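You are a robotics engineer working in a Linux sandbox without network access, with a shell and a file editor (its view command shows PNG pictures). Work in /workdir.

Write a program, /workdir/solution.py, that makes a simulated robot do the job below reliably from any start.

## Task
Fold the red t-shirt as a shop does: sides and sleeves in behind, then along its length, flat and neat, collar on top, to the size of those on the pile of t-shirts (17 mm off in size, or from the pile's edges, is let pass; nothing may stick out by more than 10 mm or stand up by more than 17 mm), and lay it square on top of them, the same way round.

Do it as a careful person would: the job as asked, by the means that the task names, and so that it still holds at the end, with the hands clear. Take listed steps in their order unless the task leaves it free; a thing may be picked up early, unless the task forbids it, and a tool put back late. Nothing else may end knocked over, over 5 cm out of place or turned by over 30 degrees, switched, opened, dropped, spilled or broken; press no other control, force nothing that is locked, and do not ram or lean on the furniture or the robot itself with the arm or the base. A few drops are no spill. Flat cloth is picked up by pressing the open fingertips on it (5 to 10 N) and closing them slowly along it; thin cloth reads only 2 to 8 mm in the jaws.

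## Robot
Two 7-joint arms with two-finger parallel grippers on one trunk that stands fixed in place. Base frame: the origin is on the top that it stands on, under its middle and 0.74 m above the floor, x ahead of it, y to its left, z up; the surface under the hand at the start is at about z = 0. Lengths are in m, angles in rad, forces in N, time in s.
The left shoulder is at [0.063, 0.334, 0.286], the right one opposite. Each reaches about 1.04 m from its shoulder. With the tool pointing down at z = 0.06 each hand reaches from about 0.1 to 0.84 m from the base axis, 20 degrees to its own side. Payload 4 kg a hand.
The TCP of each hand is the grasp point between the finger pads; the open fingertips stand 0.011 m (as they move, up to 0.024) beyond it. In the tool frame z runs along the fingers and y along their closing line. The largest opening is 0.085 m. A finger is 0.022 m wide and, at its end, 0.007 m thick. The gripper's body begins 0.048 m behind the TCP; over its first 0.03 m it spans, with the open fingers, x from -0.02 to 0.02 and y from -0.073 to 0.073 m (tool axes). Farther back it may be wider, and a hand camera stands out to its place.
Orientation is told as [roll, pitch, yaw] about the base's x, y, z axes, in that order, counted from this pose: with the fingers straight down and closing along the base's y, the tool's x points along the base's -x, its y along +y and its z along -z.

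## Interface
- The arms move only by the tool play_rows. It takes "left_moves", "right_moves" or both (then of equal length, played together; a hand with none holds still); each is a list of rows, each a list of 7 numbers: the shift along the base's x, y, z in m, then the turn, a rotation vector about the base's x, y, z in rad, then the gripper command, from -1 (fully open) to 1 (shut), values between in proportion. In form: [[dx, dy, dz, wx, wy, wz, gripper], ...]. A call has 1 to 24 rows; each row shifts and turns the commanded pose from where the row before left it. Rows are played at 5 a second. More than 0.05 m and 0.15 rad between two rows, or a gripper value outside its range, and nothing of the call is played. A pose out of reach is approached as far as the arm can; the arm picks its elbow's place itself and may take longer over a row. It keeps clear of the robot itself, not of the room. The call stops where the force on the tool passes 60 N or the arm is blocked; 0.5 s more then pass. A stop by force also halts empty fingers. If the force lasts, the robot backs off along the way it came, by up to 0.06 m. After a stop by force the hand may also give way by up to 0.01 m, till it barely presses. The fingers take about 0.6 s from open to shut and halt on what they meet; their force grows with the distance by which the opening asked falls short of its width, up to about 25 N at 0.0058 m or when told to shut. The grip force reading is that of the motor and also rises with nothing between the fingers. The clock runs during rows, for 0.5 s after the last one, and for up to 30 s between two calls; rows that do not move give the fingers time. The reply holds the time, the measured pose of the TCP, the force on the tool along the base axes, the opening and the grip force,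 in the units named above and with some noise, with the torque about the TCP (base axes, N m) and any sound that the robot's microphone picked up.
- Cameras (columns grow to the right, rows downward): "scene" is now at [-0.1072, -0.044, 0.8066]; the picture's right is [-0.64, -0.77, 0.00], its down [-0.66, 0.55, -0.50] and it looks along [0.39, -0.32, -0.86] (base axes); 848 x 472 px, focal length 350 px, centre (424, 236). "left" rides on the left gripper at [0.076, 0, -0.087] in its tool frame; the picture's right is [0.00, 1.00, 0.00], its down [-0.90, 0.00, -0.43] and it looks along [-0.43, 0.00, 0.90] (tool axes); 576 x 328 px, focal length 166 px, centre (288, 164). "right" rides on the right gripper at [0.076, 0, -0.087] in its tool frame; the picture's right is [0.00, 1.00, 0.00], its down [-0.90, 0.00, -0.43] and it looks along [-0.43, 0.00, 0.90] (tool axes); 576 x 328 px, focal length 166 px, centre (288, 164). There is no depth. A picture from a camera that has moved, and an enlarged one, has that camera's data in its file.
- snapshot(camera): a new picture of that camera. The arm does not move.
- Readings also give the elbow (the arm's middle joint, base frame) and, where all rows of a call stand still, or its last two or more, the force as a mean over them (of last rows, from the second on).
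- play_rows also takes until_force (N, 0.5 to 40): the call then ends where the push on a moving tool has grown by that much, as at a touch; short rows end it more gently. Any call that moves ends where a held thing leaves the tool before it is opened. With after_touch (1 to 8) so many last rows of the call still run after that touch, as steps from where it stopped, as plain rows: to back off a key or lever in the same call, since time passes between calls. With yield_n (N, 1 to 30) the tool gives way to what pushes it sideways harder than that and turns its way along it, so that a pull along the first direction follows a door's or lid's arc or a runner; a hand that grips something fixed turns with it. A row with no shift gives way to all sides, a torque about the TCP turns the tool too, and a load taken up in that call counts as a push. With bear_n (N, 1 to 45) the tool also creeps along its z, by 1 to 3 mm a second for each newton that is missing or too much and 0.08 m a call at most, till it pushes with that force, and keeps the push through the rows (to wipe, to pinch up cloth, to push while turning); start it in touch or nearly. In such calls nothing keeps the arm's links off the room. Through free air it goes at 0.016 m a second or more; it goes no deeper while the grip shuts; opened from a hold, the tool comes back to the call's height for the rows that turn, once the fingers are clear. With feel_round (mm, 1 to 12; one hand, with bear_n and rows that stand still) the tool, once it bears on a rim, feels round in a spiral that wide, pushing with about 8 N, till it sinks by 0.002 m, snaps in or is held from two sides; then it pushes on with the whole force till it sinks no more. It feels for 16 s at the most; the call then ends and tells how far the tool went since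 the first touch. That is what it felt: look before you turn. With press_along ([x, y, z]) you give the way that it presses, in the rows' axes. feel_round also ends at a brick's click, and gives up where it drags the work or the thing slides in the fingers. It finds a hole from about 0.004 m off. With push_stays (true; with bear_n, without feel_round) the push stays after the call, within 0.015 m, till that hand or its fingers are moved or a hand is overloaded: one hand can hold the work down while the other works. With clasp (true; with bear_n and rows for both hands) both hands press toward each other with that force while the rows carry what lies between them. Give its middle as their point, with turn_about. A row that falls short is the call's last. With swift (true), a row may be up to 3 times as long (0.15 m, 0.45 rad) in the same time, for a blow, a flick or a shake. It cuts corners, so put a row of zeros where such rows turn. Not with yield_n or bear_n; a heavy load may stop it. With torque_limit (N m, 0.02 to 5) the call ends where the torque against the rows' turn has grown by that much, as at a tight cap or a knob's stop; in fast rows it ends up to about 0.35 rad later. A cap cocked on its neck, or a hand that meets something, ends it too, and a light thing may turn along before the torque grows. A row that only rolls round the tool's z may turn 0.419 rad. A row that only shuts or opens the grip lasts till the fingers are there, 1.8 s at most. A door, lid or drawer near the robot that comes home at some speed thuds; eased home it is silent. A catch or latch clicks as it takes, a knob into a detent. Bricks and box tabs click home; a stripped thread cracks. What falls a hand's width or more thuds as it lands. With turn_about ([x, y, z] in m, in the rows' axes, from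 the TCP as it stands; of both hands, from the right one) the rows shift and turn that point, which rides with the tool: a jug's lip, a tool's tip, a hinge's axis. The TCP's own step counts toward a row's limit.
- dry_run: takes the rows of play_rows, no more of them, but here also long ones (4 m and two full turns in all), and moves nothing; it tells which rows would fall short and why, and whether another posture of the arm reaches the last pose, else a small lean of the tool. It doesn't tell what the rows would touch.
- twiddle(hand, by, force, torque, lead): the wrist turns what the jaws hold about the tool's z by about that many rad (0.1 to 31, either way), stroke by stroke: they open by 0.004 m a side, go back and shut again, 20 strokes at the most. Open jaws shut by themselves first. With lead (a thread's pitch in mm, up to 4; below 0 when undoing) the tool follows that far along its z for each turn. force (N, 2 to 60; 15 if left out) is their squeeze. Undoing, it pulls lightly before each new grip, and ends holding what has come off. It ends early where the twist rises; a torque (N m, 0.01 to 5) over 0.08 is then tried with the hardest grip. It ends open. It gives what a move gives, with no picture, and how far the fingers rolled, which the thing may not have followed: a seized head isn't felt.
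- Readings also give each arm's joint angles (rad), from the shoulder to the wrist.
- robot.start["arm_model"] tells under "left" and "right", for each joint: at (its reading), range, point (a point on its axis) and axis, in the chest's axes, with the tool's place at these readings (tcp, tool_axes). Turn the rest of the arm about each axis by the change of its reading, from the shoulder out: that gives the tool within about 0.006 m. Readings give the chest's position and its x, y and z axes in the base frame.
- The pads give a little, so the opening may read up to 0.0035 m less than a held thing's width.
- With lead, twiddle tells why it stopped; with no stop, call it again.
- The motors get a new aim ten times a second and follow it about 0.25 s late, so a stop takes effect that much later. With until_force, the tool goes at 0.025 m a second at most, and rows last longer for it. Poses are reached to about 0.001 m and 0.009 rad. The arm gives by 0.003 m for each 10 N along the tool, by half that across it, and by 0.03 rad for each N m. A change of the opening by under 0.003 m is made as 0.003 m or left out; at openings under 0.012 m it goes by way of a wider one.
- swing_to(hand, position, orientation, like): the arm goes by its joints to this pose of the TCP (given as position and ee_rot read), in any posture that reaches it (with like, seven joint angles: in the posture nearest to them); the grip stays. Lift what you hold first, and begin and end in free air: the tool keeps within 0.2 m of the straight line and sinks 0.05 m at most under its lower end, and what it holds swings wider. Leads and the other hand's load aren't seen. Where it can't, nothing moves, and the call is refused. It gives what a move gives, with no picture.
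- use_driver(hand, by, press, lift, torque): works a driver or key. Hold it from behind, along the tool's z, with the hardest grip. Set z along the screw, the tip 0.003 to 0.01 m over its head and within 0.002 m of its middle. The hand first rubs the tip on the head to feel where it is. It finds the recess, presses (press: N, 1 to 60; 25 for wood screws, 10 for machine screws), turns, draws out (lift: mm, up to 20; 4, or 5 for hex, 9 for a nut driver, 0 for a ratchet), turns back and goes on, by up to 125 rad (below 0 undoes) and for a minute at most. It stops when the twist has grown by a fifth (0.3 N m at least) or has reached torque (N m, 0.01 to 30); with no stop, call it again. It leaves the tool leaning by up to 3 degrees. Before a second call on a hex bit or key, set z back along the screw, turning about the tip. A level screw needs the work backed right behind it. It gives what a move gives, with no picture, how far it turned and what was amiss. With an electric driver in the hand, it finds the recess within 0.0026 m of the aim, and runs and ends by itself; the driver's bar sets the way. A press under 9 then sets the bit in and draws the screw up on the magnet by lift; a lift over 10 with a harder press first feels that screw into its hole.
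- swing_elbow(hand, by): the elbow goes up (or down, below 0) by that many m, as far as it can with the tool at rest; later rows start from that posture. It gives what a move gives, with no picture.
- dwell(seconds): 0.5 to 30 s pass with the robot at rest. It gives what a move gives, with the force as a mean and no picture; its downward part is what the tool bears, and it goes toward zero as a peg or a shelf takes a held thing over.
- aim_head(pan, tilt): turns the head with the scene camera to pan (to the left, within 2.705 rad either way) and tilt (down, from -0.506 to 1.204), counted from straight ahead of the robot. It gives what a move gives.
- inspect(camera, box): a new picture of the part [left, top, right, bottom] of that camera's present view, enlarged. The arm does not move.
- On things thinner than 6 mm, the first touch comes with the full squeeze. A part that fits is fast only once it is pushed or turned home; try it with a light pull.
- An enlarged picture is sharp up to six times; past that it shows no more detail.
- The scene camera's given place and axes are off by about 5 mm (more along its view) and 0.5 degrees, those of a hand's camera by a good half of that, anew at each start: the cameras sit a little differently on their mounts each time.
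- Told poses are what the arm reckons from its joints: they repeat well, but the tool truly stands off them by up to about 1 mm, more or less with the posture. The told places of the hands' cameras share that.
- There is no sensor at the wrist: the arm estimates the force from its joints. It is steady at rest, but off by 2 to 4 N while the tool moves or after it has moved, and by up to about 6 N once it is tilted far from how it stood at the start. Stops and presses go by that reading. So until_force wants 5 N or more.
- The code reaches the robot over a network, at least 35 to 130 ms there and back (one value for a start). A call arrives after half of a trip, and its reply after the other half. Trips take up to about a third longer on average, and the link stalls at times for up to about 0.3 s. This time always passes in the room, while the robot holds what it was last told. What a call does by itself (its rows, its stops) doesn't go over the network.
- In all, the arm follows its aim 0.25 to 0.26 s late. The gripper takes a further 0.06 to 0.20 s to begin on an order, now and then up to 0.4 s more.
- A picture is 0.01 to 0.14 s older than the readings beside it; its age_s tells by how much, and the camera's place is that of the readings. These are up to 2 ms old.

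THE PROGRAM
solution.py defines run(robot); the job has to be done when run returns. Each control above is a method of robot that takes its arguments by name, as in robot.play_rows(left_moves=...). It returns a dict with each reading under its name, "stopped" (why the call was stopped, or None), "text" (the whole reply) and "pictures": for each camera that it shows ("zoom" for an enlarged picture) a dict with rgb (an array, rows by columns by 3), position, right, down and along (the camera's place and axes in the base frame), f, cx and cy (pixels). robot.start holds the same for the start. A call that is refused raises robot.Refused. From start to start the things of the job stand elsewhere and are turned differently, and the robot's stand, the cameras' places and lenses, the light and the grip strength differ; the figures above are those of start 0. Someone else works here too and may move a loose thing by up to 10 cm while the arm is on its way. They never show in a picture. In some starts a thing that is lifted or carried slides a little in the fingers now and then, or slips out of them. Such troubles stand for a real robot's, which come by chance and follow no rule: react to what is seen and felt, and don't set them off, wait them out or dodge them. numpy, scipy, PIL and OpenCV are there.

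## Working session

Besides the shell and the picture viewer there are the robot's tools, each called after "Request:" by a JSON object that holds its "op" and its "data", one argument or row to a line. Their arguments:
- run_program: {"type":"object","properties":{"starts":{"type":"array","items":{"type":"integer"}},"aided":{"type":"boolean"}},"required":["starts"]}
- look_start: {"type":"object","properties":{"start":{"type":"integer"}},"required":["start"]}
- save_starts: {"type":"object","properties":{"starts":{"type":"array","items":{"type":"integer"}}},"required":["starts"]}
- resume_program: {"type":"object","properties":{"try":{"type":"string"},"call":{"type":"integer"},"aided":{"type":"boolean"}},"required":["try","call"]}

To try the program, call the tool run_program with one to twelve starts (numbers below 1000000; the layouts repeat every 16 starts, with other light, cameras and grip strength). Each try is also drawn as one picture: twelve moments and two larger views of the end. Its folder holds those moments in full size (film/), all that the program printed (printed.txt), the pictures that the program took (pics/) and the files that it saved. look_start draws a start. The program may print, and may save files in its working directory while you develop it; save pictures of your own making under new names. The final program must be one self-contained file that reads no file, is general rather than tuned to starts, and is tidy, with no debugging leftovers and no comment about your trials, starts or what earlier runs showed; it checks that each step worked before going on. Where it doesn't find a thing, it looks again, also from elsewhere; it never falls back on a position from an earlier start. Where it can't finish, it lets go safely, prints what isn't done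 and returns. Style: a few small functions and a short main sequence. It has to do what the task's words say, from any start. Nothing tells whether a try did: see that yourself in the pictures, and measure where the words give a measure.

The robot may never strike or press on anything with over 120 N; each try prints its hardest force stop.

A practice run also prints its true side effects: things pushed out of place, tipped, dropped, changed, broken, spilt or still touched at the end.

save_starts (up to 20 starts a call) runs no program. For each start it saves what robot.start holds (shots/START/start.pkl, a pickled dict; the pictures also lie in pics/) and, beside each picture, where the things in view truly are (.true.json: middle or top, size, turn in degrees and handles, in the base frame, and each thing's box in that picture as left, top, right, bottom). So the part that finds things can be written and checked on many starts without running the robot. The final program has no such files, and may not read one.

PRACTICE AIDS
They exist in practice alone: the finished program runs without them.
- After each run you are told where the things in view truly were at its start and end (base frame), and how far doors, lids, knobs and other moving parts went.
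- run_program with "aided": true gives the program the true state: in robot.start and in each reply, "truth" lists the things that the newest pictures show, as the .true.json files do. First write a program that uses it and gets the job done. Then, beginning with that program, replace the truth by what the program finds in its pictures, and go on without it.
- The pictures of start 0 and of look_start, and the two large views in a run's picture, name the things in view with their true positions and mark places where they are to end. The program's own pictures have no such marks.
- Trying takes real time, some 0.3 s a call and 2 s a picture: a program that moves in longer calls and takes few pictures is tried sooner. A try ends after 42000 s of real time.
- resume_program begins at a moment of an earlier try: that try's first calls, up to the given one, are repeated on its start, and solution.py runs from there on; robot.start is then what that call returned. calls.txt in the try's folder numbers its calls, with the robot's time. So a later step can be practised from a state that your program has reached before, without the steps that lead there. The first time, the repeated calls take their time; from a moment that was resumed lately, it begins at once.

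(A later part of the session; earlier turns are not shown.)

View /workdir/pics/m0.png

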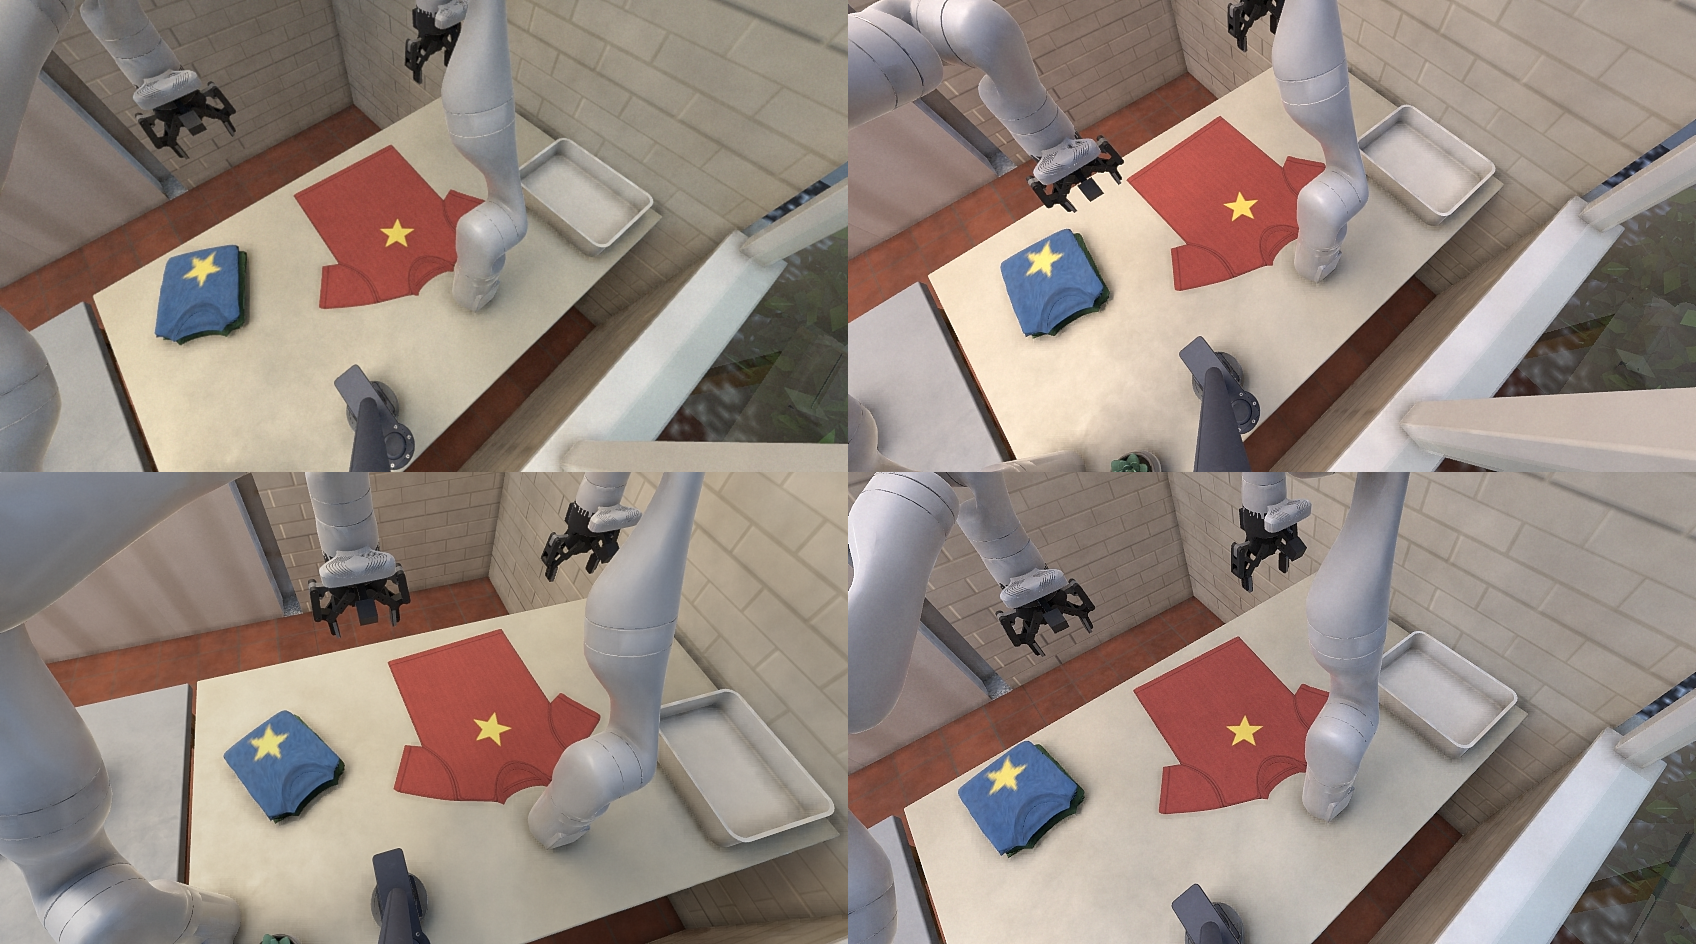

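View /workdir/pics/m1.png

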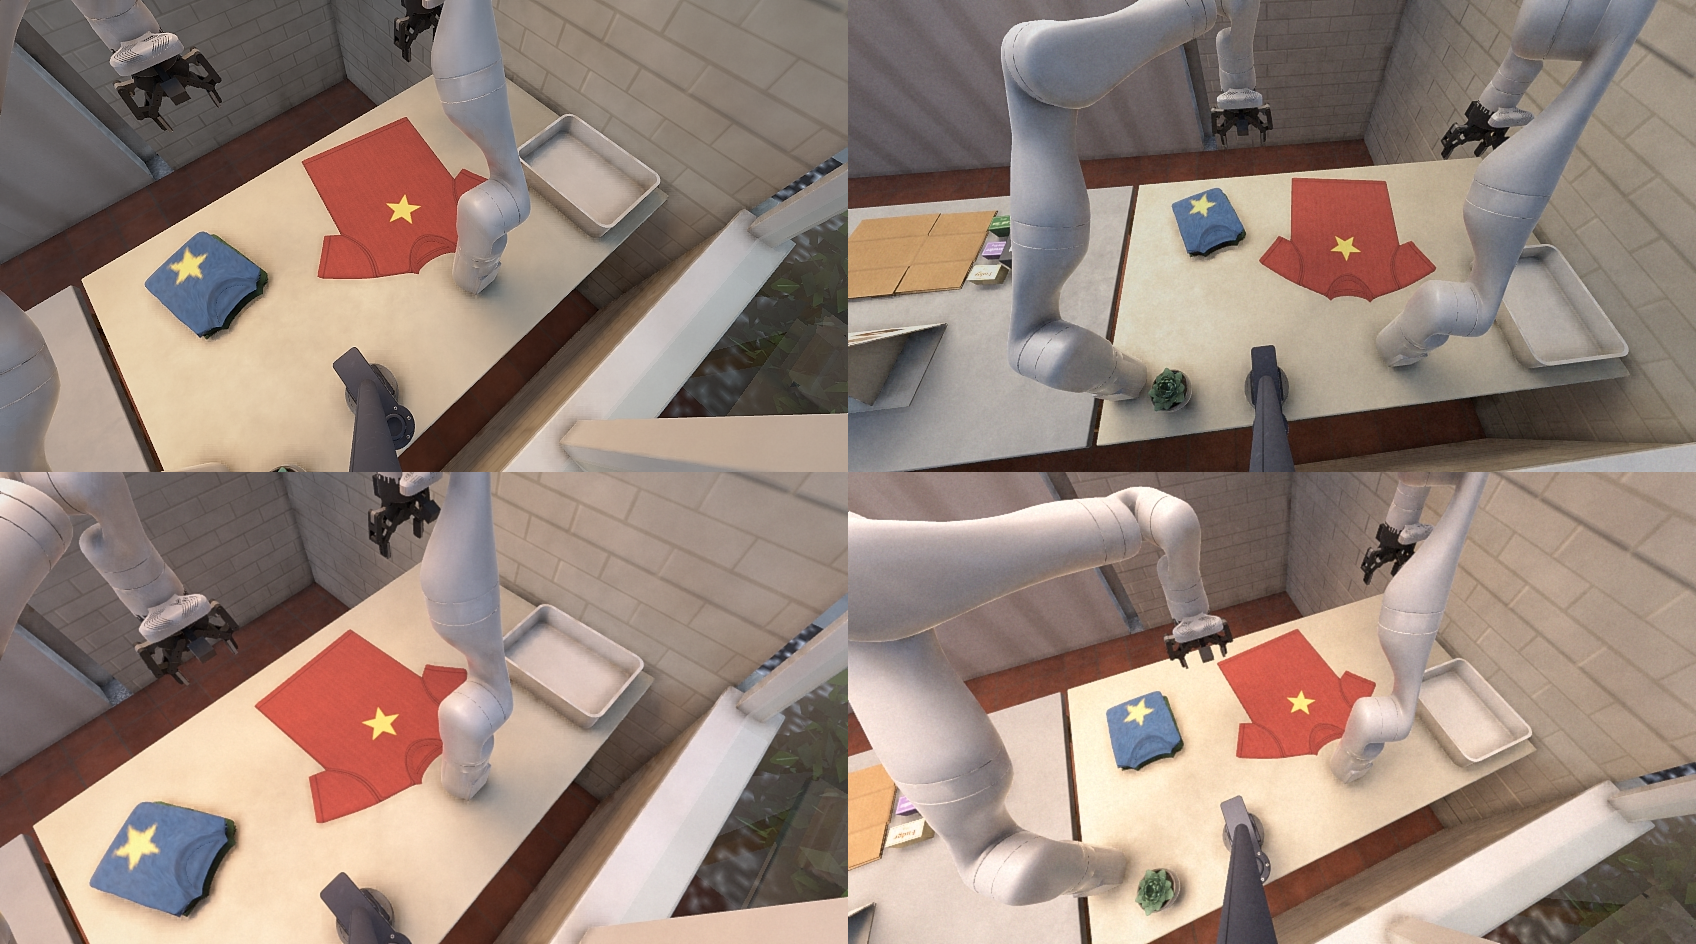

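View /workdir/pics/m2.png

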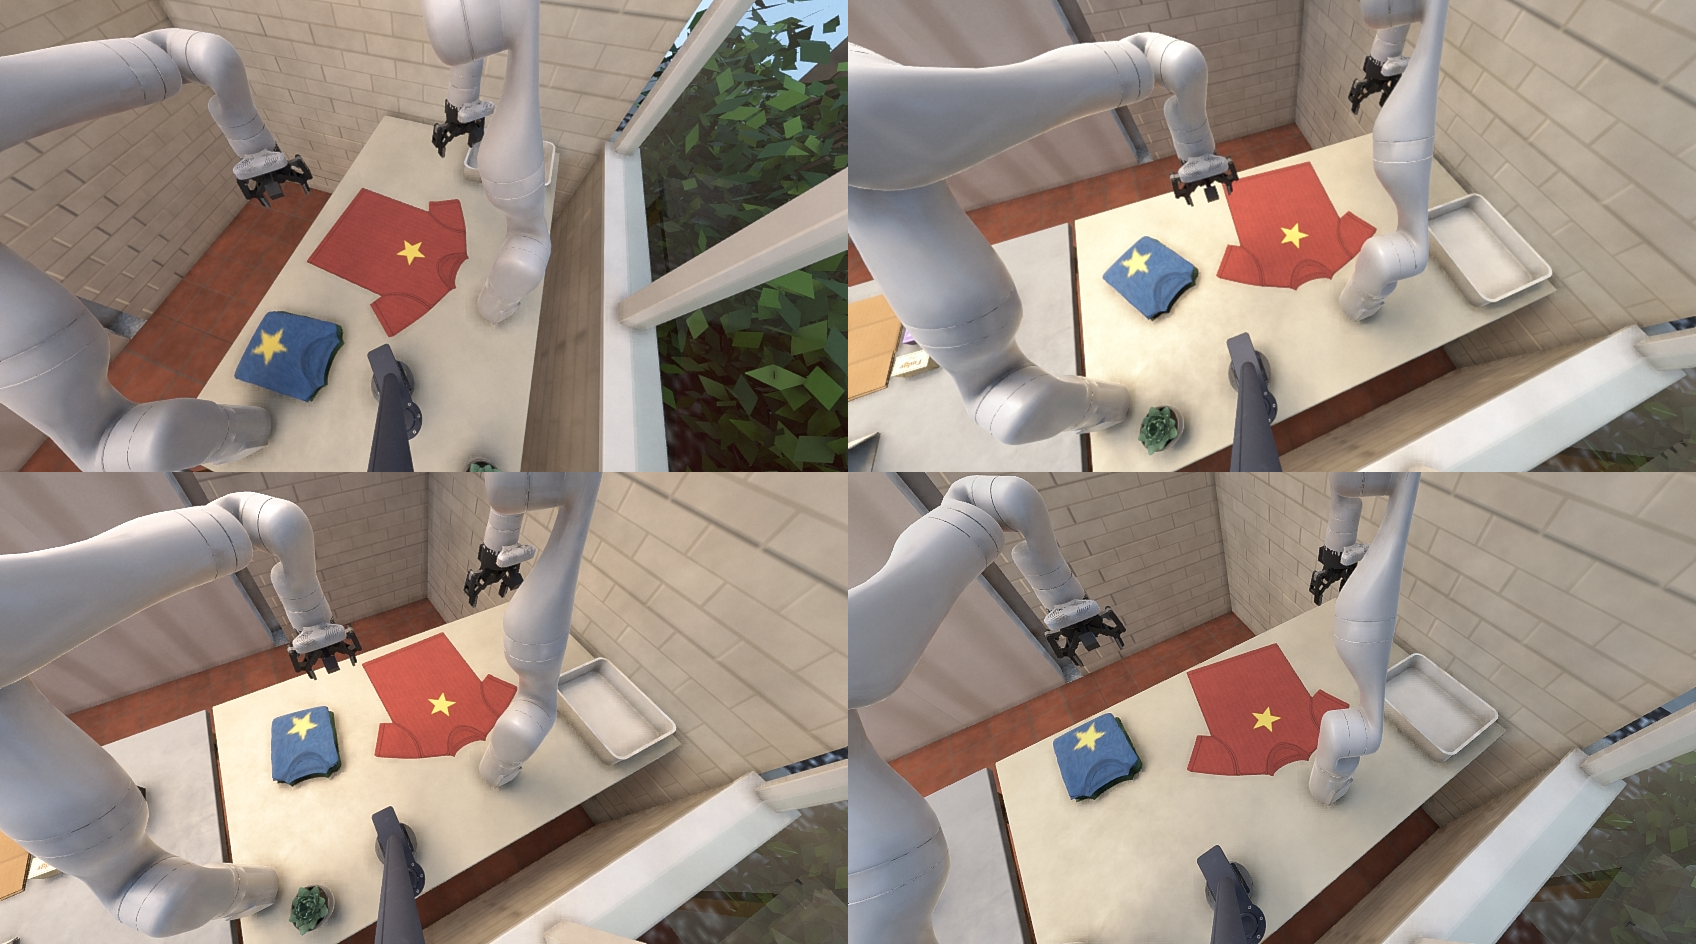

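View /workdir/pics/m3.png

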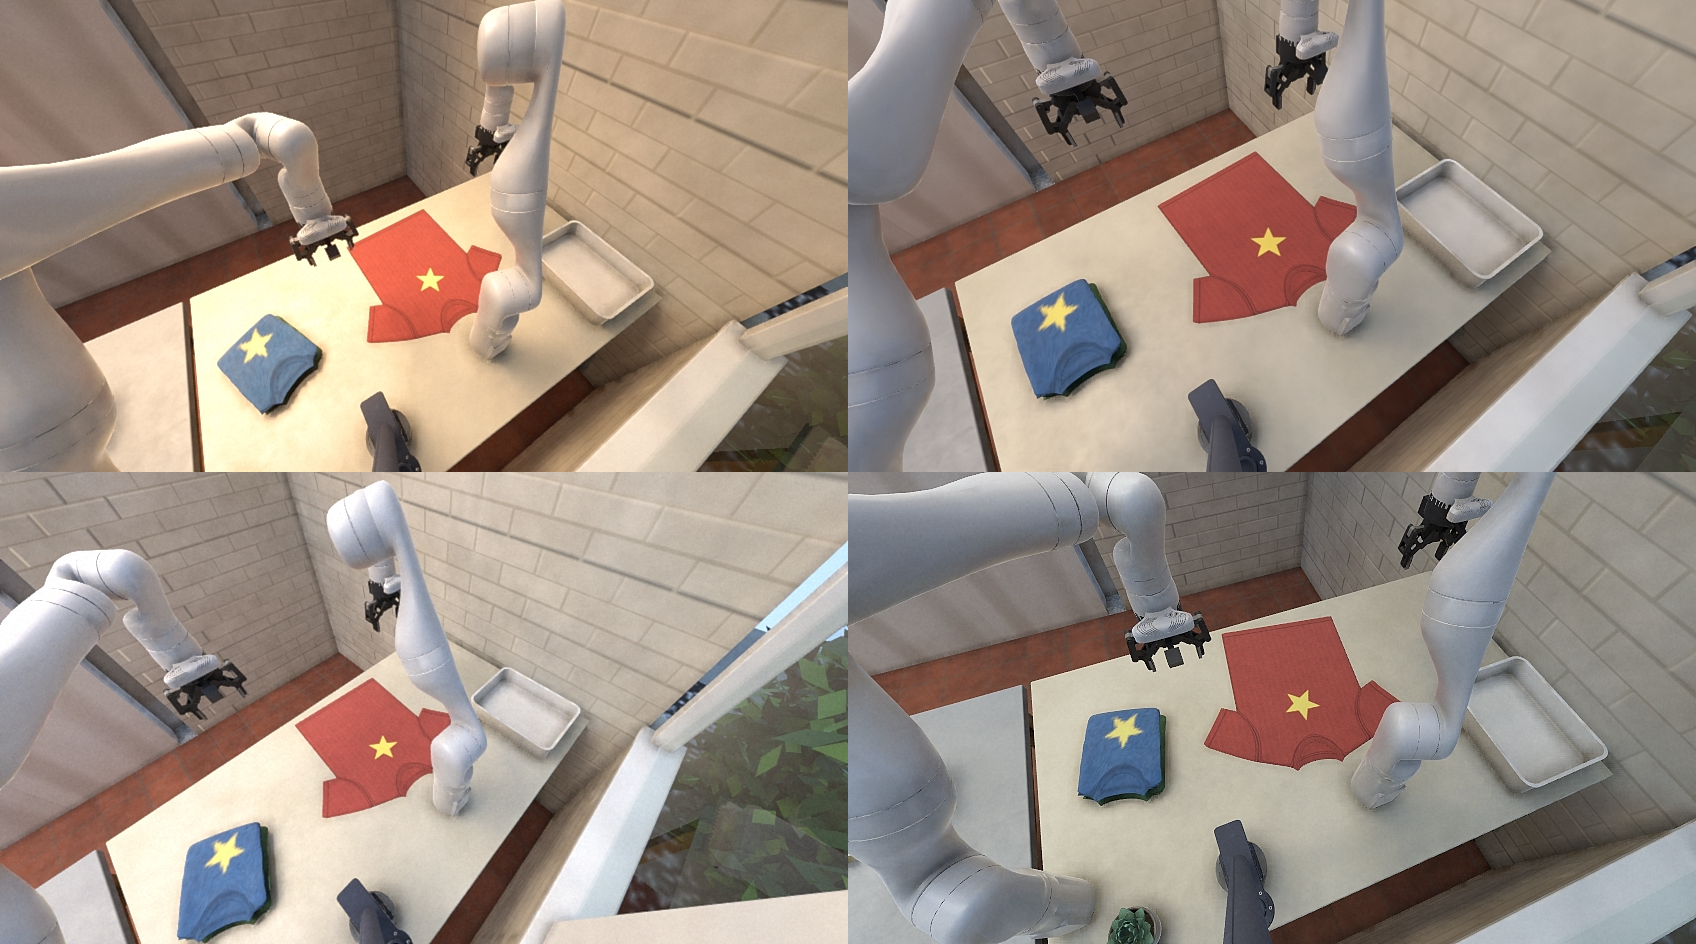

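```bash
cd /workdir && python3 -c "
import importlib.metadata as m
print([(d.metadata['Name'],d.version) for d in m.distributions()])"; which gcc g++ cc clang; cat shots/0/pics/000_right.true.json; echo; cat shots/8/pics/000_left.true.json
cat > ortho.py <<'E'
import numpy as np, cv2, pickle, sys
def project(p,P):
    d=P-p['position']; z=d@p['along']
    return p['cx']+p['f']*(d@p['right'])/z, p['cy']+p['f']*(d@p['down'])/z
def ortho(p,x0,x1,y0,y1,z=0.003,res=0.001):
    xs=np.arange(x1,x0,-res); ys=np.arange(y1,y0,-res)
    X,Y=np.meshgrid(xs,ys,indexing='ij')
    u,v=project(p,np.stack([X,Y,np.full_like(X,z)],-1))
    return cv2.remap(p['rgb'],(u-.5).astype('f4'),(v-.5).astype('f4'),cv2.INTER_CUBIC)
if __name__=='__main__':
    ims=[]
    for s in (5,8):
        d=pickle.load(open(f'shots/{s}/start.pkl','rb'))
        im=ortho(d['pictures']['scene'],-0.15,0.85,-1.0,0.5,res=0.00125)
        for x in np.arange(-0.1,0.85,0.1): cv2.line(im,(0,int((0.85-x)/0.00125)),(2000,int((0.85-x)/0.00125)),(0,0,0),1); cv2.putText(im,f'{x:.1f}',(0,int((0.85-x)/0.00125)),0,0.5,(255,255,0))
        for y in np.arange(-0.9,0.5,0.1): cv2.line(im,(int((0.5-y)/0.00125),0),(int((0.5-y)/0.00125),2000),(0,0,0),1); cv2.putText(im,f'{y:.1f}',(int((0.5-y)/0.00125),12),0,0.5,(255,255,0))
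        ims.append(im)
    cv2.imwrite('pics/o.png',np.vstack(ims)[...,::-1])
E
python3 ortho.py
```

```text
[('opencv-python-headless', '4.12.0.88'), ('PyOpenGL', '3.1.10'), ('scipy', '1.16.1'), ('pillow', '12.3.0'), ('fsspec', '2024.12.0'), ('numpy', '2.3.5'), ('absl-py', '2.2.2'), ('glfw', '2.10.0'), ('mujoco', '3.10.0'), ('etils', '1.12.0'), ('typing_extensions', '4.15.0'), ('importlib_resources', '6.4.4'), ('zipp', '3.21.0')]
{"time_s": 0.0, "things": [{"name": "red t-shirt", "centre": [0.347, -0.293, 0.002], "corners": [[0.589, -0.142, 0.002], [0.249, -0.033, 0.003], [0.216, -0.537, 0.003], [0.567, -0.474, 0.002]], "top_z": 0.008, "own_corners": [[0.567, -0.474, 0.002], [0.589, -0.142, 0.002], [0.249, -0.033, 0.003], [0.216, -0.537, 0.003]], "lies_open": 1.0, "neck": [0.144, -0.279, 0.002], "box": [292, 0, 576, 176]}, {"name": "folded blue t-shirt", "centre": [0.461, 0.163, 0.031], "size": [0.189, 0.229, 0.021], "yaw": 63.0, "tilt": 0, "foot_top_z": [0.021, 0.042], "box": [554, 132, 576, 173]}, {"name": "folded green t-shirt", "centre": [0.452, 0.159, 0.01], "size": [0.189, 0.229, 0.021], "yaw": 60.0, "tilt": 0, "foot_top_z": [-0.002, 0.022], "box": [542, 114, 576, 174]}]}
{"time_s": 0.0, "things": [{"name": "red t-shirt", "centre": [0.355, -0.166, 0.002], "corners": [[0.429, 0.11, 0.002], [0.107, -0.043, 0.003], [0.426, -0.433, 0.003], [0.64, -0.148, 0.002]], "top_z": 0.011, "own_corners": [[0.64, -0.148, 0.002], [0.429, 0.11, 0.002], [0.107, -0.043, 0.003], [0.426, -0.433, 0.003]], "lies_open": 1.0, "neck": [0.198, -0.294, 0.002], "box": [20, 0, 312, 199]}, {"name": "white wash basket", "centre": [0.495, -0.679, 0.033], "size": [0.225, 0.295, 0.065], "yaw": 135.0, "tilt": 0, "foot_top_z": [0.0, 0.065], "box": [0, 133, 38, 217]}, {"name": "folded blue t-shirt", "centre":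 [0.179, 0.203, 0.031], "size": [0.189, 0.229, 0.021], "yaw": 140.0, "tilt": 0, "foot_top_z": [0.021, 0.042], "box": [370, 0, 434, 34]}, {"name": "folded green t-shirt", "centre": [0.176, 0.189, 0.01], "size": [0.189, 0.229, 0.021], "yaw": 138.0, "tilt": 0, "foot_top_z": [-0.002, 0.022], "box": [351, 0, 393, 39]}]}which: no gcc in (/usr/local/sbin:/usr/local/bin:/usr/sbin:/usr/bin:/sbin:/bin)
which: no g++ in (/usr/local/sbin:/usr/local/bin:/usr/sbin:/usr/bin:/sbin:/bin)
which: no cc in (/usr/local/sbin:/usr/local/bin:/usr/sbin:/usr/bin:/sbin:/bin)
which: no clang in (/usr/local/sbin:/usr/local/bin:/usr/sbin:/usr/bin:/sbin:/bin)
```

View /workdir/pics/o.png

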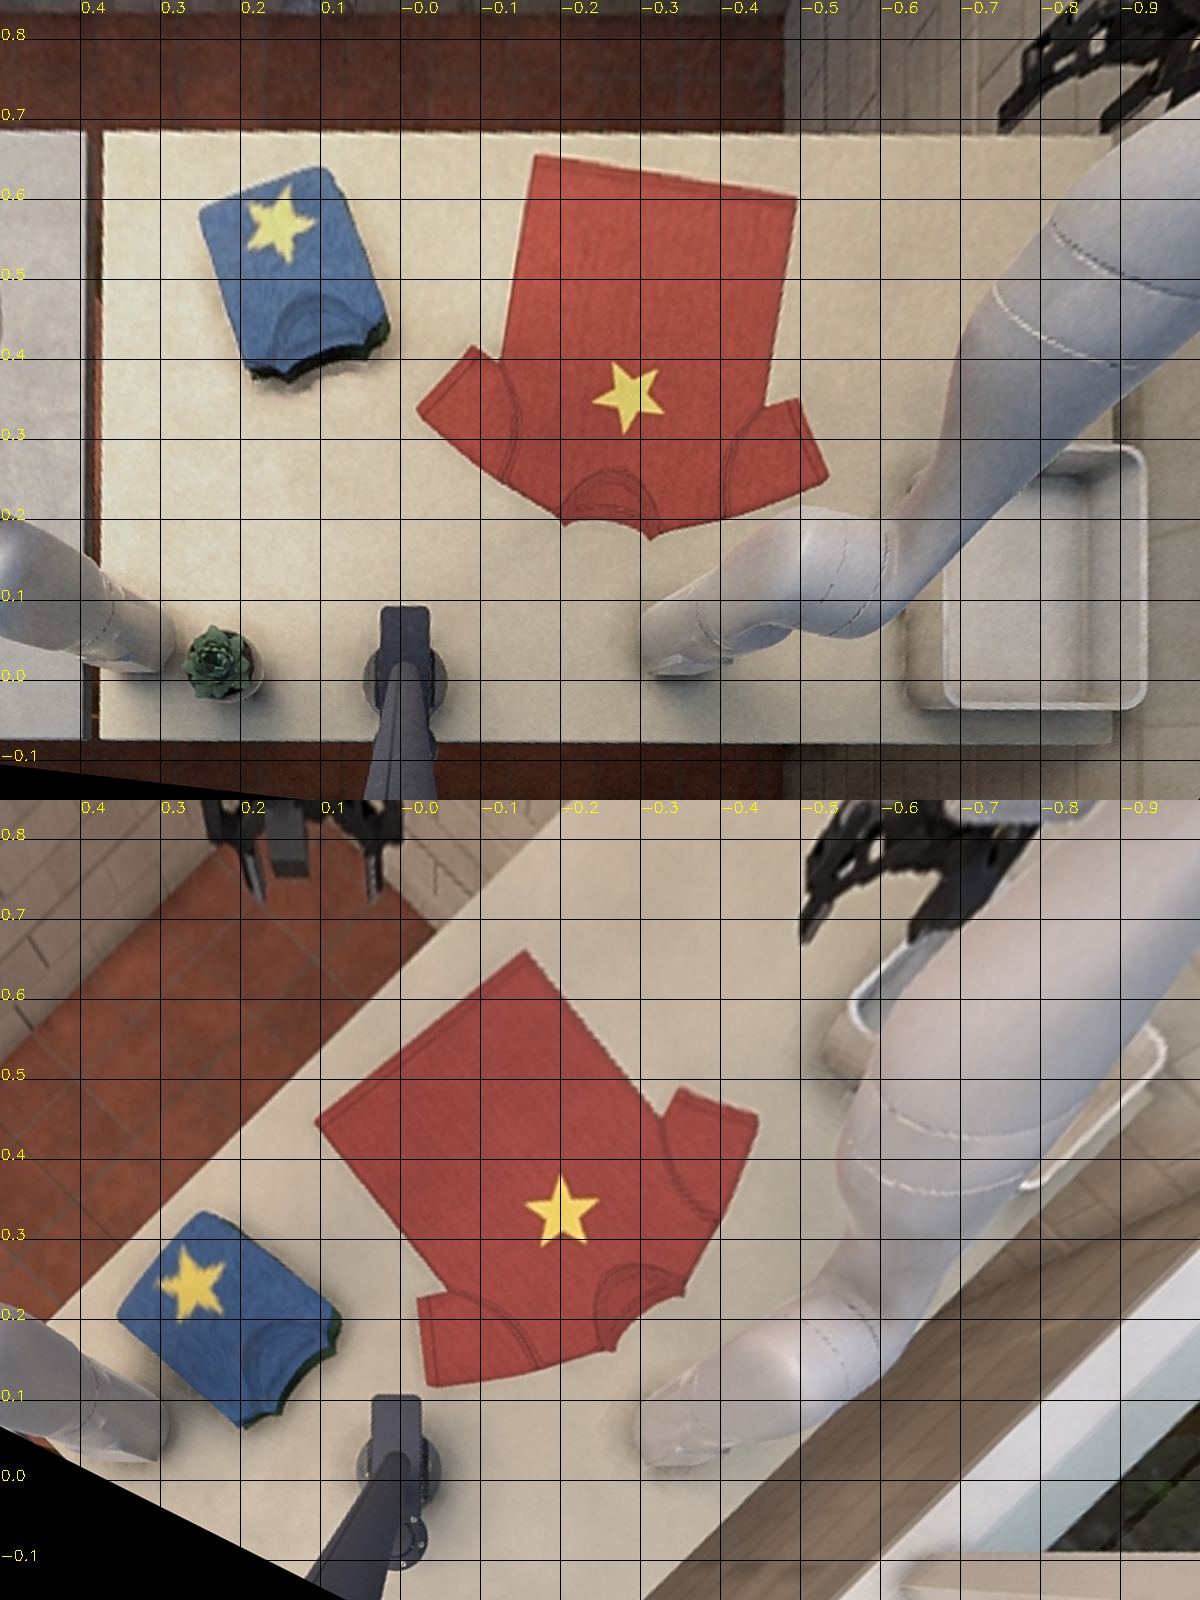

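```bash
mkdir -p /workdir/dev && cd /workdir && cat > dev/lib0.py <<'E'
import time, json
import numpy as np, cv2
from scipy.spatial.transform import Rotation as Rot

T0=time.time()
def grip_cmd(gap): return float(np.clip(1-2*gap/0.085,-1,1))
class Bot:
    def __init__(s,robot):
        s.r=robot; s.last=robot.start
        s.g={h:grip_cmd(robot.start[h+'_finger_gap']) if robot.start[h+'_finger_gap']>0.01 else 1.0 for h in('left','right')}
    def pos(s,h): return np.array(s.last[h+'_position'])
    def rot(s,h): return Rot.from_euler('xyz',s.last[h+'_ee_rot'])
    def log(s,tag):
        l=s.last
        print(f"[{time.time()-T0:6.1f}s t={l['clock']:.1f}] {tag} stopped={l['stopped']}")
        for h in('left','right'):
            print('    ',h,l[h+'_position'],l[h+'_ee_rot'],'F',l[h+'_force'],'gap',l[h+'_finger_gap'],l[h+'_finger_force'],'q',l[h+'_joint angles'])
    def play(s,tag='',**k):
        s.last=s.r.play_rows(**k); s.log(tag); return s.last
    def path(s,tag='',step=0.04,turn=0.13,**paths):
        """paths: hand -> list of (pos, Rotation, grip)"""
        kw={k:paths.pop(k) for k in list(paths) if k not in('left','right')}
        cur={h:(s.pos(h),s.rot(h),s.g[h]) for h in paths}
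        rows={h:[] for h in paths}
        for i in range(len(next(iter(paths.values())))):
            n=1; d={}
            for h in paths:
                p,R,g=paths[h][i]
                p=cur[h][0] if p is None else np.array(p,float); R=cur[h][1] if R is None else R; g=cur[h][2] if g is None else g
                d[h]=(p-cur[h][0],(R*cur[h][1].inv()).as_rotvec(),cur[h][2],g); cur[h]=(p,R,g)
                n=max(n,int(np.ceil(np.linalg.norm(d[h][0])/step)),int(np.ceil(np.linalg.norm(d[h][1])/turn)))
            for h in paths:
                dp,dw,g0,g1=d[h]
                rows[h]+=[[*map(float,dp/n),*map(float,dw/n),float(g0+(g1-g0)*(j+1)/n)] for j in range(n)]
        for h in paths: s.g[h]=cur[h][2]
        N=len(next(iter(rows.values())))
        for a in range(0,N,24):
            s.play(tag,**{h+'_moves':rows[h][a:a+24] for h in rows},**kw)
            if s.last['stopped']: break
        return s.last
    def go(s,tag='',step=0.04,**t):
        return s.path(tag,step,**{k:([v] if k in('left','right') else v) for k,v in t.items()})
    def zoom(s,P,half,cam='scene'):
        p=s.cam if cam=='scene' else s.r.snapshot(camera=cam)['pictures'][cam]
        u,v=project(p,np.array(P,float)); H,W=p['rgb'].shape[:2]
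        box=[int(max(0,u-half*1.5)),int(max(0,v-half)),int(min(W,u+half*1.5)),int(min(H,v+half))]
        return s.r.inspect(camera=cam,box=box)
def project(p,P):
    d=P-p['position']; z=d@p['along']
    return p['cx']+p['f']*(d@p['right'])/z, p['cy']+p['f']*(d@p['down'])/z
def yawR(a): return Rot.from_euler('z',a)
def lookR(pos,target,tilt_dir=None):
    """tool rotation so that hand camera looks at target, picture upright"""
    d=np.array(target,float)-np.array(pos,float); d/=np.linalg.norm(d)
    yaw=np.arctan2(d[1],d[0]); el=np.arccos(-d[2])
    return yawR(yaw)*Rot.from_euler('y',-(el-0.444))
E
cat > dev/e1.py <<'E'
def run(robot):
    b=Bot(robot); b.cam=robot.start['pictures']['scene']
    print(robot.start.get('truth'))
    b.zoom([0.46,0.16,0.03],60); b.log('z')
    b.zoom([0.2,-0.25,0.0],50); b.log('z')
    P=np.array([0.565,-0.21,0.0])
    b.go('app',right=([P[0],P[1],0.06],yawR(0),grip_cmd(0.035)),left=([0.56,0.0,0.10],yawR(-np.pi/2)*Rot.from_euler('y',-0.7),-1))
    print(b.last['text']); print(b.last['pictures'].keys())
    b.go('down',step=0.01,right=([P[0],P[1],0.01],None,None),until_force=6)
    print(b.last['text'])
    robot.snapshot(camera='left'); robot.snapshot(camera='right')
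    g0=b.g['right']
    b.play('pinch',right_moves=[[0,0,0,0,0,0,g0]]*3+[[0,0,0,0,0,0,g0+(1-g0)*(i+1)/10] for i in range(10)]+[[0,0,0,0,0,0,1]]*2,bear_n=7); b.g['right']=1
    print(b.last['text'])
    robot.snapshot(camera='left'); robot.snapshot(camera='right')
    b.go('up',step=0.02,right=([P[0],P[1],0.08],None,None))
    robot.snapshot(camera='left'); robot.snapshot(camera='right')
    b.go('up',step=0.02,right=([P[0]-0.03,P[1],0.18],None,None))
    robot.snapshot(camera='left'); robot.snapshot(camera='right')
    b.zoom([0.5,-0.21,0.08],100); b.log('z')
    print(b.last.get('truth'))
E
cat dev/lib0.py dev/e1.py > solution.py
```

```text
(no output)
```

Request:
{"op": "run_program", "data": {
  "starts": [0],
  "aided": true
}}

```text
start 0: the program ran to its end; ended at 21 s after 16 calls; force stops 0; side effects: child tee is still touched; picture: runs/003_start0/film.png
truly, at the start (base frame, m): red t-shirt middle [0.347, -0.293, 0.002], its own corners (two of the hem, then the upper outer ends) [[0.567, -0.474, 0.002], [0.589, -0.142, 0.002], [0.249, -0.033, 0.003], [0.216, -0.537, 0.003]], the middle of its top edge [0.144, -0.279, 0.002], 100% lying open; folded blue t-shirt middle [0.461, 0.163, 0.031], turned 63.0 degrees; folded green t-shirt middle [0.452, 0.159, 0.01], turned 60.0 degrees
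truly, at the end (base frame, m): red t-shirt middle [0.375, -0.269, 0.027], its own corners (two of the hem, then the upper outer ends) [[0.61, -0.345, 0.002], [0.561, -0.218, 0.09], [0.288, -0.037, 0.002], [0.286, -0.516, 0.003]], the middle of its top edge [0.177, -0.273, 0.002], 83% lying open; folded blue t-shirt middle [0.461, 0.163, 0.031], turned 63.0 degrees; folded green t-shirt middle [0.452, 0.159, 0.01], turned 60.0 degrees
69, -0.0071, 0.1387]
left_ee_rot: [-0.101, -0.583, -1.232]
left_force: [-1.5, -1.7, 1.0]
left_mean force: [-1.5, -1.78, 1.03]
left_ft_torque: [0.52, 0.06, 0.27]
left_finger_gap: 0.0852
left_finger_force: 0.1
left_joint angles: [-0.243, 1.618, -1.955, 1.602, 1.569, 1.365, 3.058]
left_elbow: [0.465, 0.4451, 0.2721]
right_position: [0.5628, -0.2196, 0.0265]
right_ee_rot: [-0.004, 0.0, -0.003]
right_force: [-1.5, 0.2, 6.3]
right_mean force: [-1.58, 0.46, 7.02]
right_ft_torque: [-0.13, -0.16, -0.03]
right_finger_gap: 0.0048
right_finger_force: 6.5
right_joint angles: [0.562, 0.883, 0.583, 1.618, -0.609, 0.831, -2.871]
right_elbow: [0.34, -0.161, 0.5501]
right joints allow a turn about the tool's z of: [0.524, -6.283]
chest position: [0.0, -0.0001, 0.2859]
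chest axes: [[1.0, 0.0, 0.0001], [0.0, 1.0, 0.0], [-0.0001, 0.0, 1.0]]
head pan, tilt: [-0.695, 1.042]
[ 175.1s t=18.9] up stopped=None
     left [0.5569, -0.0071, 0.1386] [-0.101, -0.583, -1.232] F [-1.4, -1.8, 0.9] gap 0.0852 0.0 q [-0.243, 1.618, -1.955, 1.602, 1.567, 1.365, 3.058]
     right [0.5644, -0.2099, 0.078] [-0.004, 0.0, -0.003] F [-2.6, 0.6, 0.8] gap 0.0045 6.0 q [0.637, 0.824, 0.693, 1.576, -0.602, 0.967, -2.896]
[ 198.4s t=20.8] up stopped=None
     left [0.5569, -0.0071, 0.1386] [-0.101, -0.583, -1.232] F [-1.5, -1.8, 1.1] gap 0.0852 0.1 q [-0.243, 1.618, -1.955, 1.602, 1.567, 1.365, 3.058]
     right [0.5345, -0.209, 0.1797] [-0.002, 0.0, -0.002] F [0.1, 0.3, -0.5] gap 0.0045 6.5 q [0.761, 0.651, 0.852, 1.573, -0.517, 1.157, -2.944]
[ 203.0s t=20.8] z stopped=None
     left [0.5569, -0.0071, 0.1386] [-0.101, -0.583, -1.232] F [-1.5, -1.8, 1.1] gap 0.0852 0.1 q [-0.243, 1.618, -1.955, 1.602, 1.567, 1.365, 3.058]
     right [0.5345, -0.209, 0.1797] [-0.002, 0.0, -0.002] F [0.1, 0.3, -0.5] gap 0.0045 6.5 q [0.761, 0.651, 0.852, 1.573, -0.517, 1.157, -2.944]
[{'name': 'red t-shirt', 'centre': [0.375, -0.269, 0.027], 'corners': [[0.61, -0.345, 0.002], [0.299, -0.031, 0.003], [0.158, -0.219, 0.002], [0.297, -0.523, 0.003]], 'top_z': 0.167, 'own_corners': [[0.61, -0.345, 0.002], [0.561, -0.217, 0.089], [0.288, -0.037, 0.002], [0.286, -0.516, 0.003]], 'lies_open': 0.83, 'neck': [0.177, -0.273, 0.002]}, {'name': 'folded blue t-shirt', 'centre': [0.461, 0.163, 0.031], 'size': [0.189, 0.229, 0.021], 'yaw': 63.0, 'tilt': 0, 'foot_top_z': [0.021, 0.042]}, {'name': 'folded green t-shirt', 'centre': [0.452, 0.159, 0.01], 'size': [0.189, 0.229, 0.021], 'yaw': 60.0, 'tilt': 0, 'foot_top_z': [-0.002, 0.022]}]
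```

```bash
cd /workdir; ls runs/003_start0 runs/003_start0/*/; cat runs/003_start0/calls.txt | cut -c1-200; head -c 7000 runs/003_start0/printed.txt
```

```text
runs/003_start0:
calls.txt
film
film.png
pics
printed.txt
solution.py

runs/003_start0/film/:
00_0s.png
01_0s.png
02_8s.png
03_8s.png
04_8s.png
05_8s.png
06_18s.png
07_18s.png
08_18s.png
09_18s.png
10_21s.png
11_21s.png

runs/003_start0/pics/:
000_left.json
000_left.png
000_right.json
000_right.png
000_scene.json
000_scene.png
001_zoom.json
001_zoom.png
002_zoom.json
002_zoom.png
006_left.json
006_left.png
007_right.json
007_right.png
010_left.json
010_left.png
011_right.json
011_right.png
013_left.json
013_left.png
014_right.json
014_right.png
016_left.json
016_left.png
017_right.json
017_right.png
018_zoom.json
018_zoom.png
1 0.1 s inspect
2 0.2 s inspect
3 3.5 s play_rows
4 7.7 s play_rows
5 7.8 s snapshot
6 7.8 s snapshot
7 17.6 s play_rows
8 17.7 s snapshot
9 17.7 s snapshot
10 18.9 s play_rows
11 19.0 s snapshot
12 19.0 s snapshot
13 20.8 s play_rows
14 20.9 s snapshot
15 20.9 s snapshot
16 21.0 s inspect
[{'name': 'red t-shirt', 'centre': [0.347, -0.293, 0.002], 'corners': [[0.589, -0.142, 0.002], [0.249, -0.033, 0.003], [0.216, -0.537, 0.003], [0.567, -0.474, 0.002]], 'top_z': 0.008, 'own_corners': [[0.567, -0.474, 0.002], [0.589, -0.142, 0.002], [0.249, -0.033, 0.003], [0.216, -0.537, 0.003]], 'lies_open': 1.0, 'neck': [0.144, -0.279, 0.002]}, {'name': 'folded blue t-shirt', 'centre': [0.461, 0.163, 0.031], 'size': [0.189, 0.229, 0.021], 'yaw': 63.0, 'tilt': 0, 'foot_top_z': [0.021, 0.042]}, {'name': 'folded green t-shirt', 'centre': [0.452, 0.159, 0.01], 'size': [0.189, 0.229, 0.021], 'yaw': 60.0, 'tilt': 0, 'foot_top_z': [-0.002, 0.022]}]
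[   0.9s t=0.0] z stopped=None
     left [0.5416, -0.0424, 0.3119] [0.0, 0.0, 0.0] F [0.0, 0.0, 0.0] gap 0.0852 0.0 q [0.6, 0.792, -0.176, 0.663, 0.126, 1.693, 2.433]
     right [0.4563, -0.5429, 0.2832] [0.0, 0.0, 0.0] F [0.0, 0.0, 0.0] gap 0.0852 0.1 q [-0.061, 0.393, 0.637, 1.51, -0.237, 1.318, -2.419]
[   1.8s t=0.0] z stopped=None
     left [0.5416, -0.0424, 0.3119] [0.0, 0.0, 0.0] F [0.0, 0.0, 0.0] gap 0.0852 0.0 q [0.6, 0.792, -0.176, 0.663, 0.126, 1.693, 2.433]
     right [0.4563, -0.5429, 0.2832] [0.0, 0.0, 0.0] F [0.0, 0.0, 0.0] gap 0.0852 0.1 q [-0.061, 0.393, 0.637, 1.51, -0.237, 1.318, -2.419]
[   6.1s t=3.5] app stopped=None
     left [0.5573, -0.0066, 0.1386] [-0.103, -0.586, -1.232] F [-1.6, -1.8, 0.8] gap 0.0852 0.1 q [-0.244, 1.621, -1.958, 1.602, 1.571, 1.367, 3.06]
     right [0.5488, -0.261, 0.0939] [-0.002, 0.002, 0.0] F [-1.0, 0.0, 0.7] gap 0.0429 0.1 q [0.496, 0.724, 0.579, 1.653, -0.475, 0.913, -2.878]
clock: 3.5
left_position: [0.5573, -0.0066, 0.1386]
left_ee_rot: [-0.103, -0.586, -1.232]
left_force: [-1.6, -1.8, 0.8]
left_ft_torque: [0.54, 0.01, 0.27]
left_finger_gap: 0.0852
left_finger_force: 0.1
left_joint angles: [-0.244, 1.621, -1.958, 1.602, 1.571, 1.367, 3.06]
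left_elbow: [0.4649, 0.4449, 0.27]
left hand out of reach, approached as far as the arm can: row 11 (row 11: joint 7 at its end (1 is at the shoulder); short by 0.006 m and 0.052 rad)
right_position: [0.5488, -0.261, 0.0939]
right_ee_rot: [-0.002, 0.002, 0.0]
right_force: [-1.0, 0.0, 0.7]
right_ft_torque: [-0.03, -0.11, -0.15]
right_finger_gap: 0.0429
right_finger_force: 0.1
right_joint angles: [0.496, 0.724, 0.579, 1.653, -0.475, 0.913, -2.878]
right_elbow: [0.31, -0.2021, 0.599]
left joints allow a turn about the tool's z of: [0.0, -6.109]
right joints allow a turn about the tool's z of: [0.698, -6.283]
chest position: [0.0, -0.0001, 0.2859]
chest axes: [[1.0, 0.0001, 0.0], [-0.0001, 1.0, 0.0], [0.0, 0.0, 1.0]]
head pan, tilt: [-0.695, 1.042]
dict_keys([])
[  23.0s t=7.7] down stopped=stopped in row 9 (right hand): the force on the tool changed by as much as was asked; the commanded pose now lies on the row's line, as far along as the tool got
     left [0.5569, -0.0071, 0.1387] [-0.101, -0.583, -1.232] F [-1.5, -1.8, 1.1] gap 0.0852 0.1 q [-0.243, 1.618, -1.955, 1.602, 1.569, 1.365, 3.058]
     right [0.5626, -0.2189, 0.0255] [0.0, 0.002, 0.0] F [-0.7, 2.6, 2.3] gap 0.0351 0.1 q [0.559, 0.883, 0.578, 1.618, -0.609, 0.831, -2.868]
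clock: 7.7
left_position: [0.5569, -0.0071, 0.1387]
left_ee_rot: [-0.101, -0.583, -1.232]
left_force: [-1.5, -1.8, 1.1]
left_ft_torque: [0.54, 0.06, 0.27]
left_finger_gap: 0.0852
left_finger_force: 0.1
left_joint angles: [-0.243, 1.618, -1.955, 1.602, 1.569, 1.365, 3.058]
left_elbow: [0.465, 0.4451, 0.2721]
right_position: [0.5626, -0.2189, 0.0255]
right_ee_rot: [0.0, 0.002, 0.0]
right_force: [-0.7, 2.6, 2.3]
right_ft_torque: [-0.29, -0.07, -0.11]
right_finger_gap: 0.0351
right_finger_force: 0.1
right_joint angles: [0.559, 0.883, 0.578, 1.618, -0.609, 0.831, -2.868]
right_elbow: [0.3411, -0.162, 0.55]
right joints allow a turn about the tool's z of: [0.524, -6.283]
chest position: [0.0, -0.0001, 0.2859]
chest axes: [[1.0, 0.0, 0.0], [0.0, 1.0, 0.0], [0.0, 0.0, 1.0]]
head pan, tilt: [-0.695, 1.042]
stopped in row 9 (right hand): the force on the tool changed by as much as was asked; the commanded pose now lies on the row's line, as far along as the tool got
[ 157.9s t=17.6] pinch stopped=None
     left [0.5569, -0.0071, 0.1387] [-0.101, -0.583, -1.232] F [-1.5, -1.7, 1.0] gap 0.0852 0.1 q [-0.243, 1.618, -1.955, 1.602, 1.569, 1.365, 3.058]
     right [0.5628, -0.2196, 0.0265] [-0.004, 0.0, -0.003] F [-1.5, 0.2, 6.3] gap 0.0048 6.5 q [0.562, 0.883, 0.583, 1.618, -0.609, 0.831, -2.871]
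clock: 17.6
left_position: [0.5569, -0.0071, 0.1387]
left_ee_rot: [-0.101, -0.583, -1.232]
left_force: [-1.5, -1.7, 1.0]
left_mean force: [-1.5, -1.78, 1.03]
left_ft_torque: [0.52, 0.06, 0.27]
left_finger_gap: 0.0852
left_finger_force: 0.1
left_joint angles: [-0.243, 1.618, -1.955, 1.602, 1.569, 1.365, 3.058]
left_elbow: [0.465, 0.4451, 0.2721]
right_position: [0.5628, -0.2196, 0.0265]
right_ee_rot: [-0.004, 0.0, -0.003]
right_force: [-1.5, 0.2, 6.3]
right_mean force: [-1.58, 0.46, 7.02]
right_ft_torque: [-0.13, -0.16, -0.03]
right_finger_gap: 0.0048
right_finger_force: 6.5
right_joint angles: [0.562, 0.883, 0.583, 1.618, -0.609, 0.831, -2.871]
right_elbow: [0.34, -0.161, 0.5501]
right joints allow a turn about the tool's z of: [0.524, -6.283]
chest position: [0.0, -0.0001, 0.2859]
chest axes: [[1.0, 0.0, 0.0001], [0.0, 1.0, 0.0], [-0.0001, 0.0, 1.0]]
head pan, tilt: [-0.695, 1.042]
[ 175.1s t=18.9] up stopped=None
     left [0.5569, -0.0071, 0.1386] [-0.101, -0.583, -1.232] F [-1.4, -1.8, 0.9] gap 0.0852 0.0 q [-0.243, 1.618, -1.955, 1.602, 1.567, 1.365, 3.058]
     right [0.5644, -0.2099, 0.078] [-0.004, 0.0, -0.003] F [-2.6, 0.6, 0.8] gap 0.0045 6.0 q [0.637, 0.824, 0.693, 1.576, -0.602, 0.967, -2.896]
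[ 198.4s t=20.8] up stopped=None
     left [0.5569, -0.0071, 0.1386] [-0.101, -0.583, -1.232] F [-1.5, -1.8, 1.1] gap 0.0852 0.1 q [-0.243, 1.618, -1.955, 1.602, 1.567, 1.365, 3.058]
     right [0.5345, -0.209, 0.1797] [-0.002, 0.0, -0.002] F [0.1, 0.3, -0.5] gap 0.0045 6.5 q [0.761, 0.651, 0.852, 1.573, -0.517, 1.157, -2.944]
[ 203.0s t=20.8] z stopped=None
     left [0.5569, -0.0071, 0.1386] [-0.101, -0.583, -1.232] F [-1.5, -1.8, 1.1] gap 0.0852 0.1 q [-0.243, 1.618, -1.955, 1.602, 1.567, 1.365, 3.058]
     right [0.5345, -0.209, 0.1797] [-0.002, 0.0, -0.002] F [0.1, 0.3, -0.5] gap 0.0045 6.5 q [0.761, 0.651, 0.852, 1.573, -0.517, 1.157, -2.944]
[{'name': 'red t-shirt', 'centre': [0.375, -0.269, 0.027], 'corners': [[0.61, -0.345, 0.002], [0.299, -0.031, 0.003], [0.158, -0.219, 0.002], [0.297, -0.523, 0.003]], 'top_z': 0.167, 'own_corners': [[0.61, -0.345, 0.002], [0.561, -0.217, 0.089], [0.288, -0.037, 0.002], [0.286, -0.516, 0.003]], 'lies_open': 0.83, 'neck': [0.177, -0.273, 0.002]}, {'name': 'folded blue t-shirt', 'centre': [0.461, 0.163, 0.031], 'size': [0.189, 0.229, 0.021], 'yaw': 63.0, 'tilt': 0, 'foot_top_z': [0.021, 0.042]}, {'name': 'folded green t-shirt', 'centre': [0.452, 0.159, 0.01], 'size': [0.189, 0.229, 0.021], 'yaw': 60.0, 'tilt': 0, 'foot_top_z': [-0.002, 0.022]}]
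```

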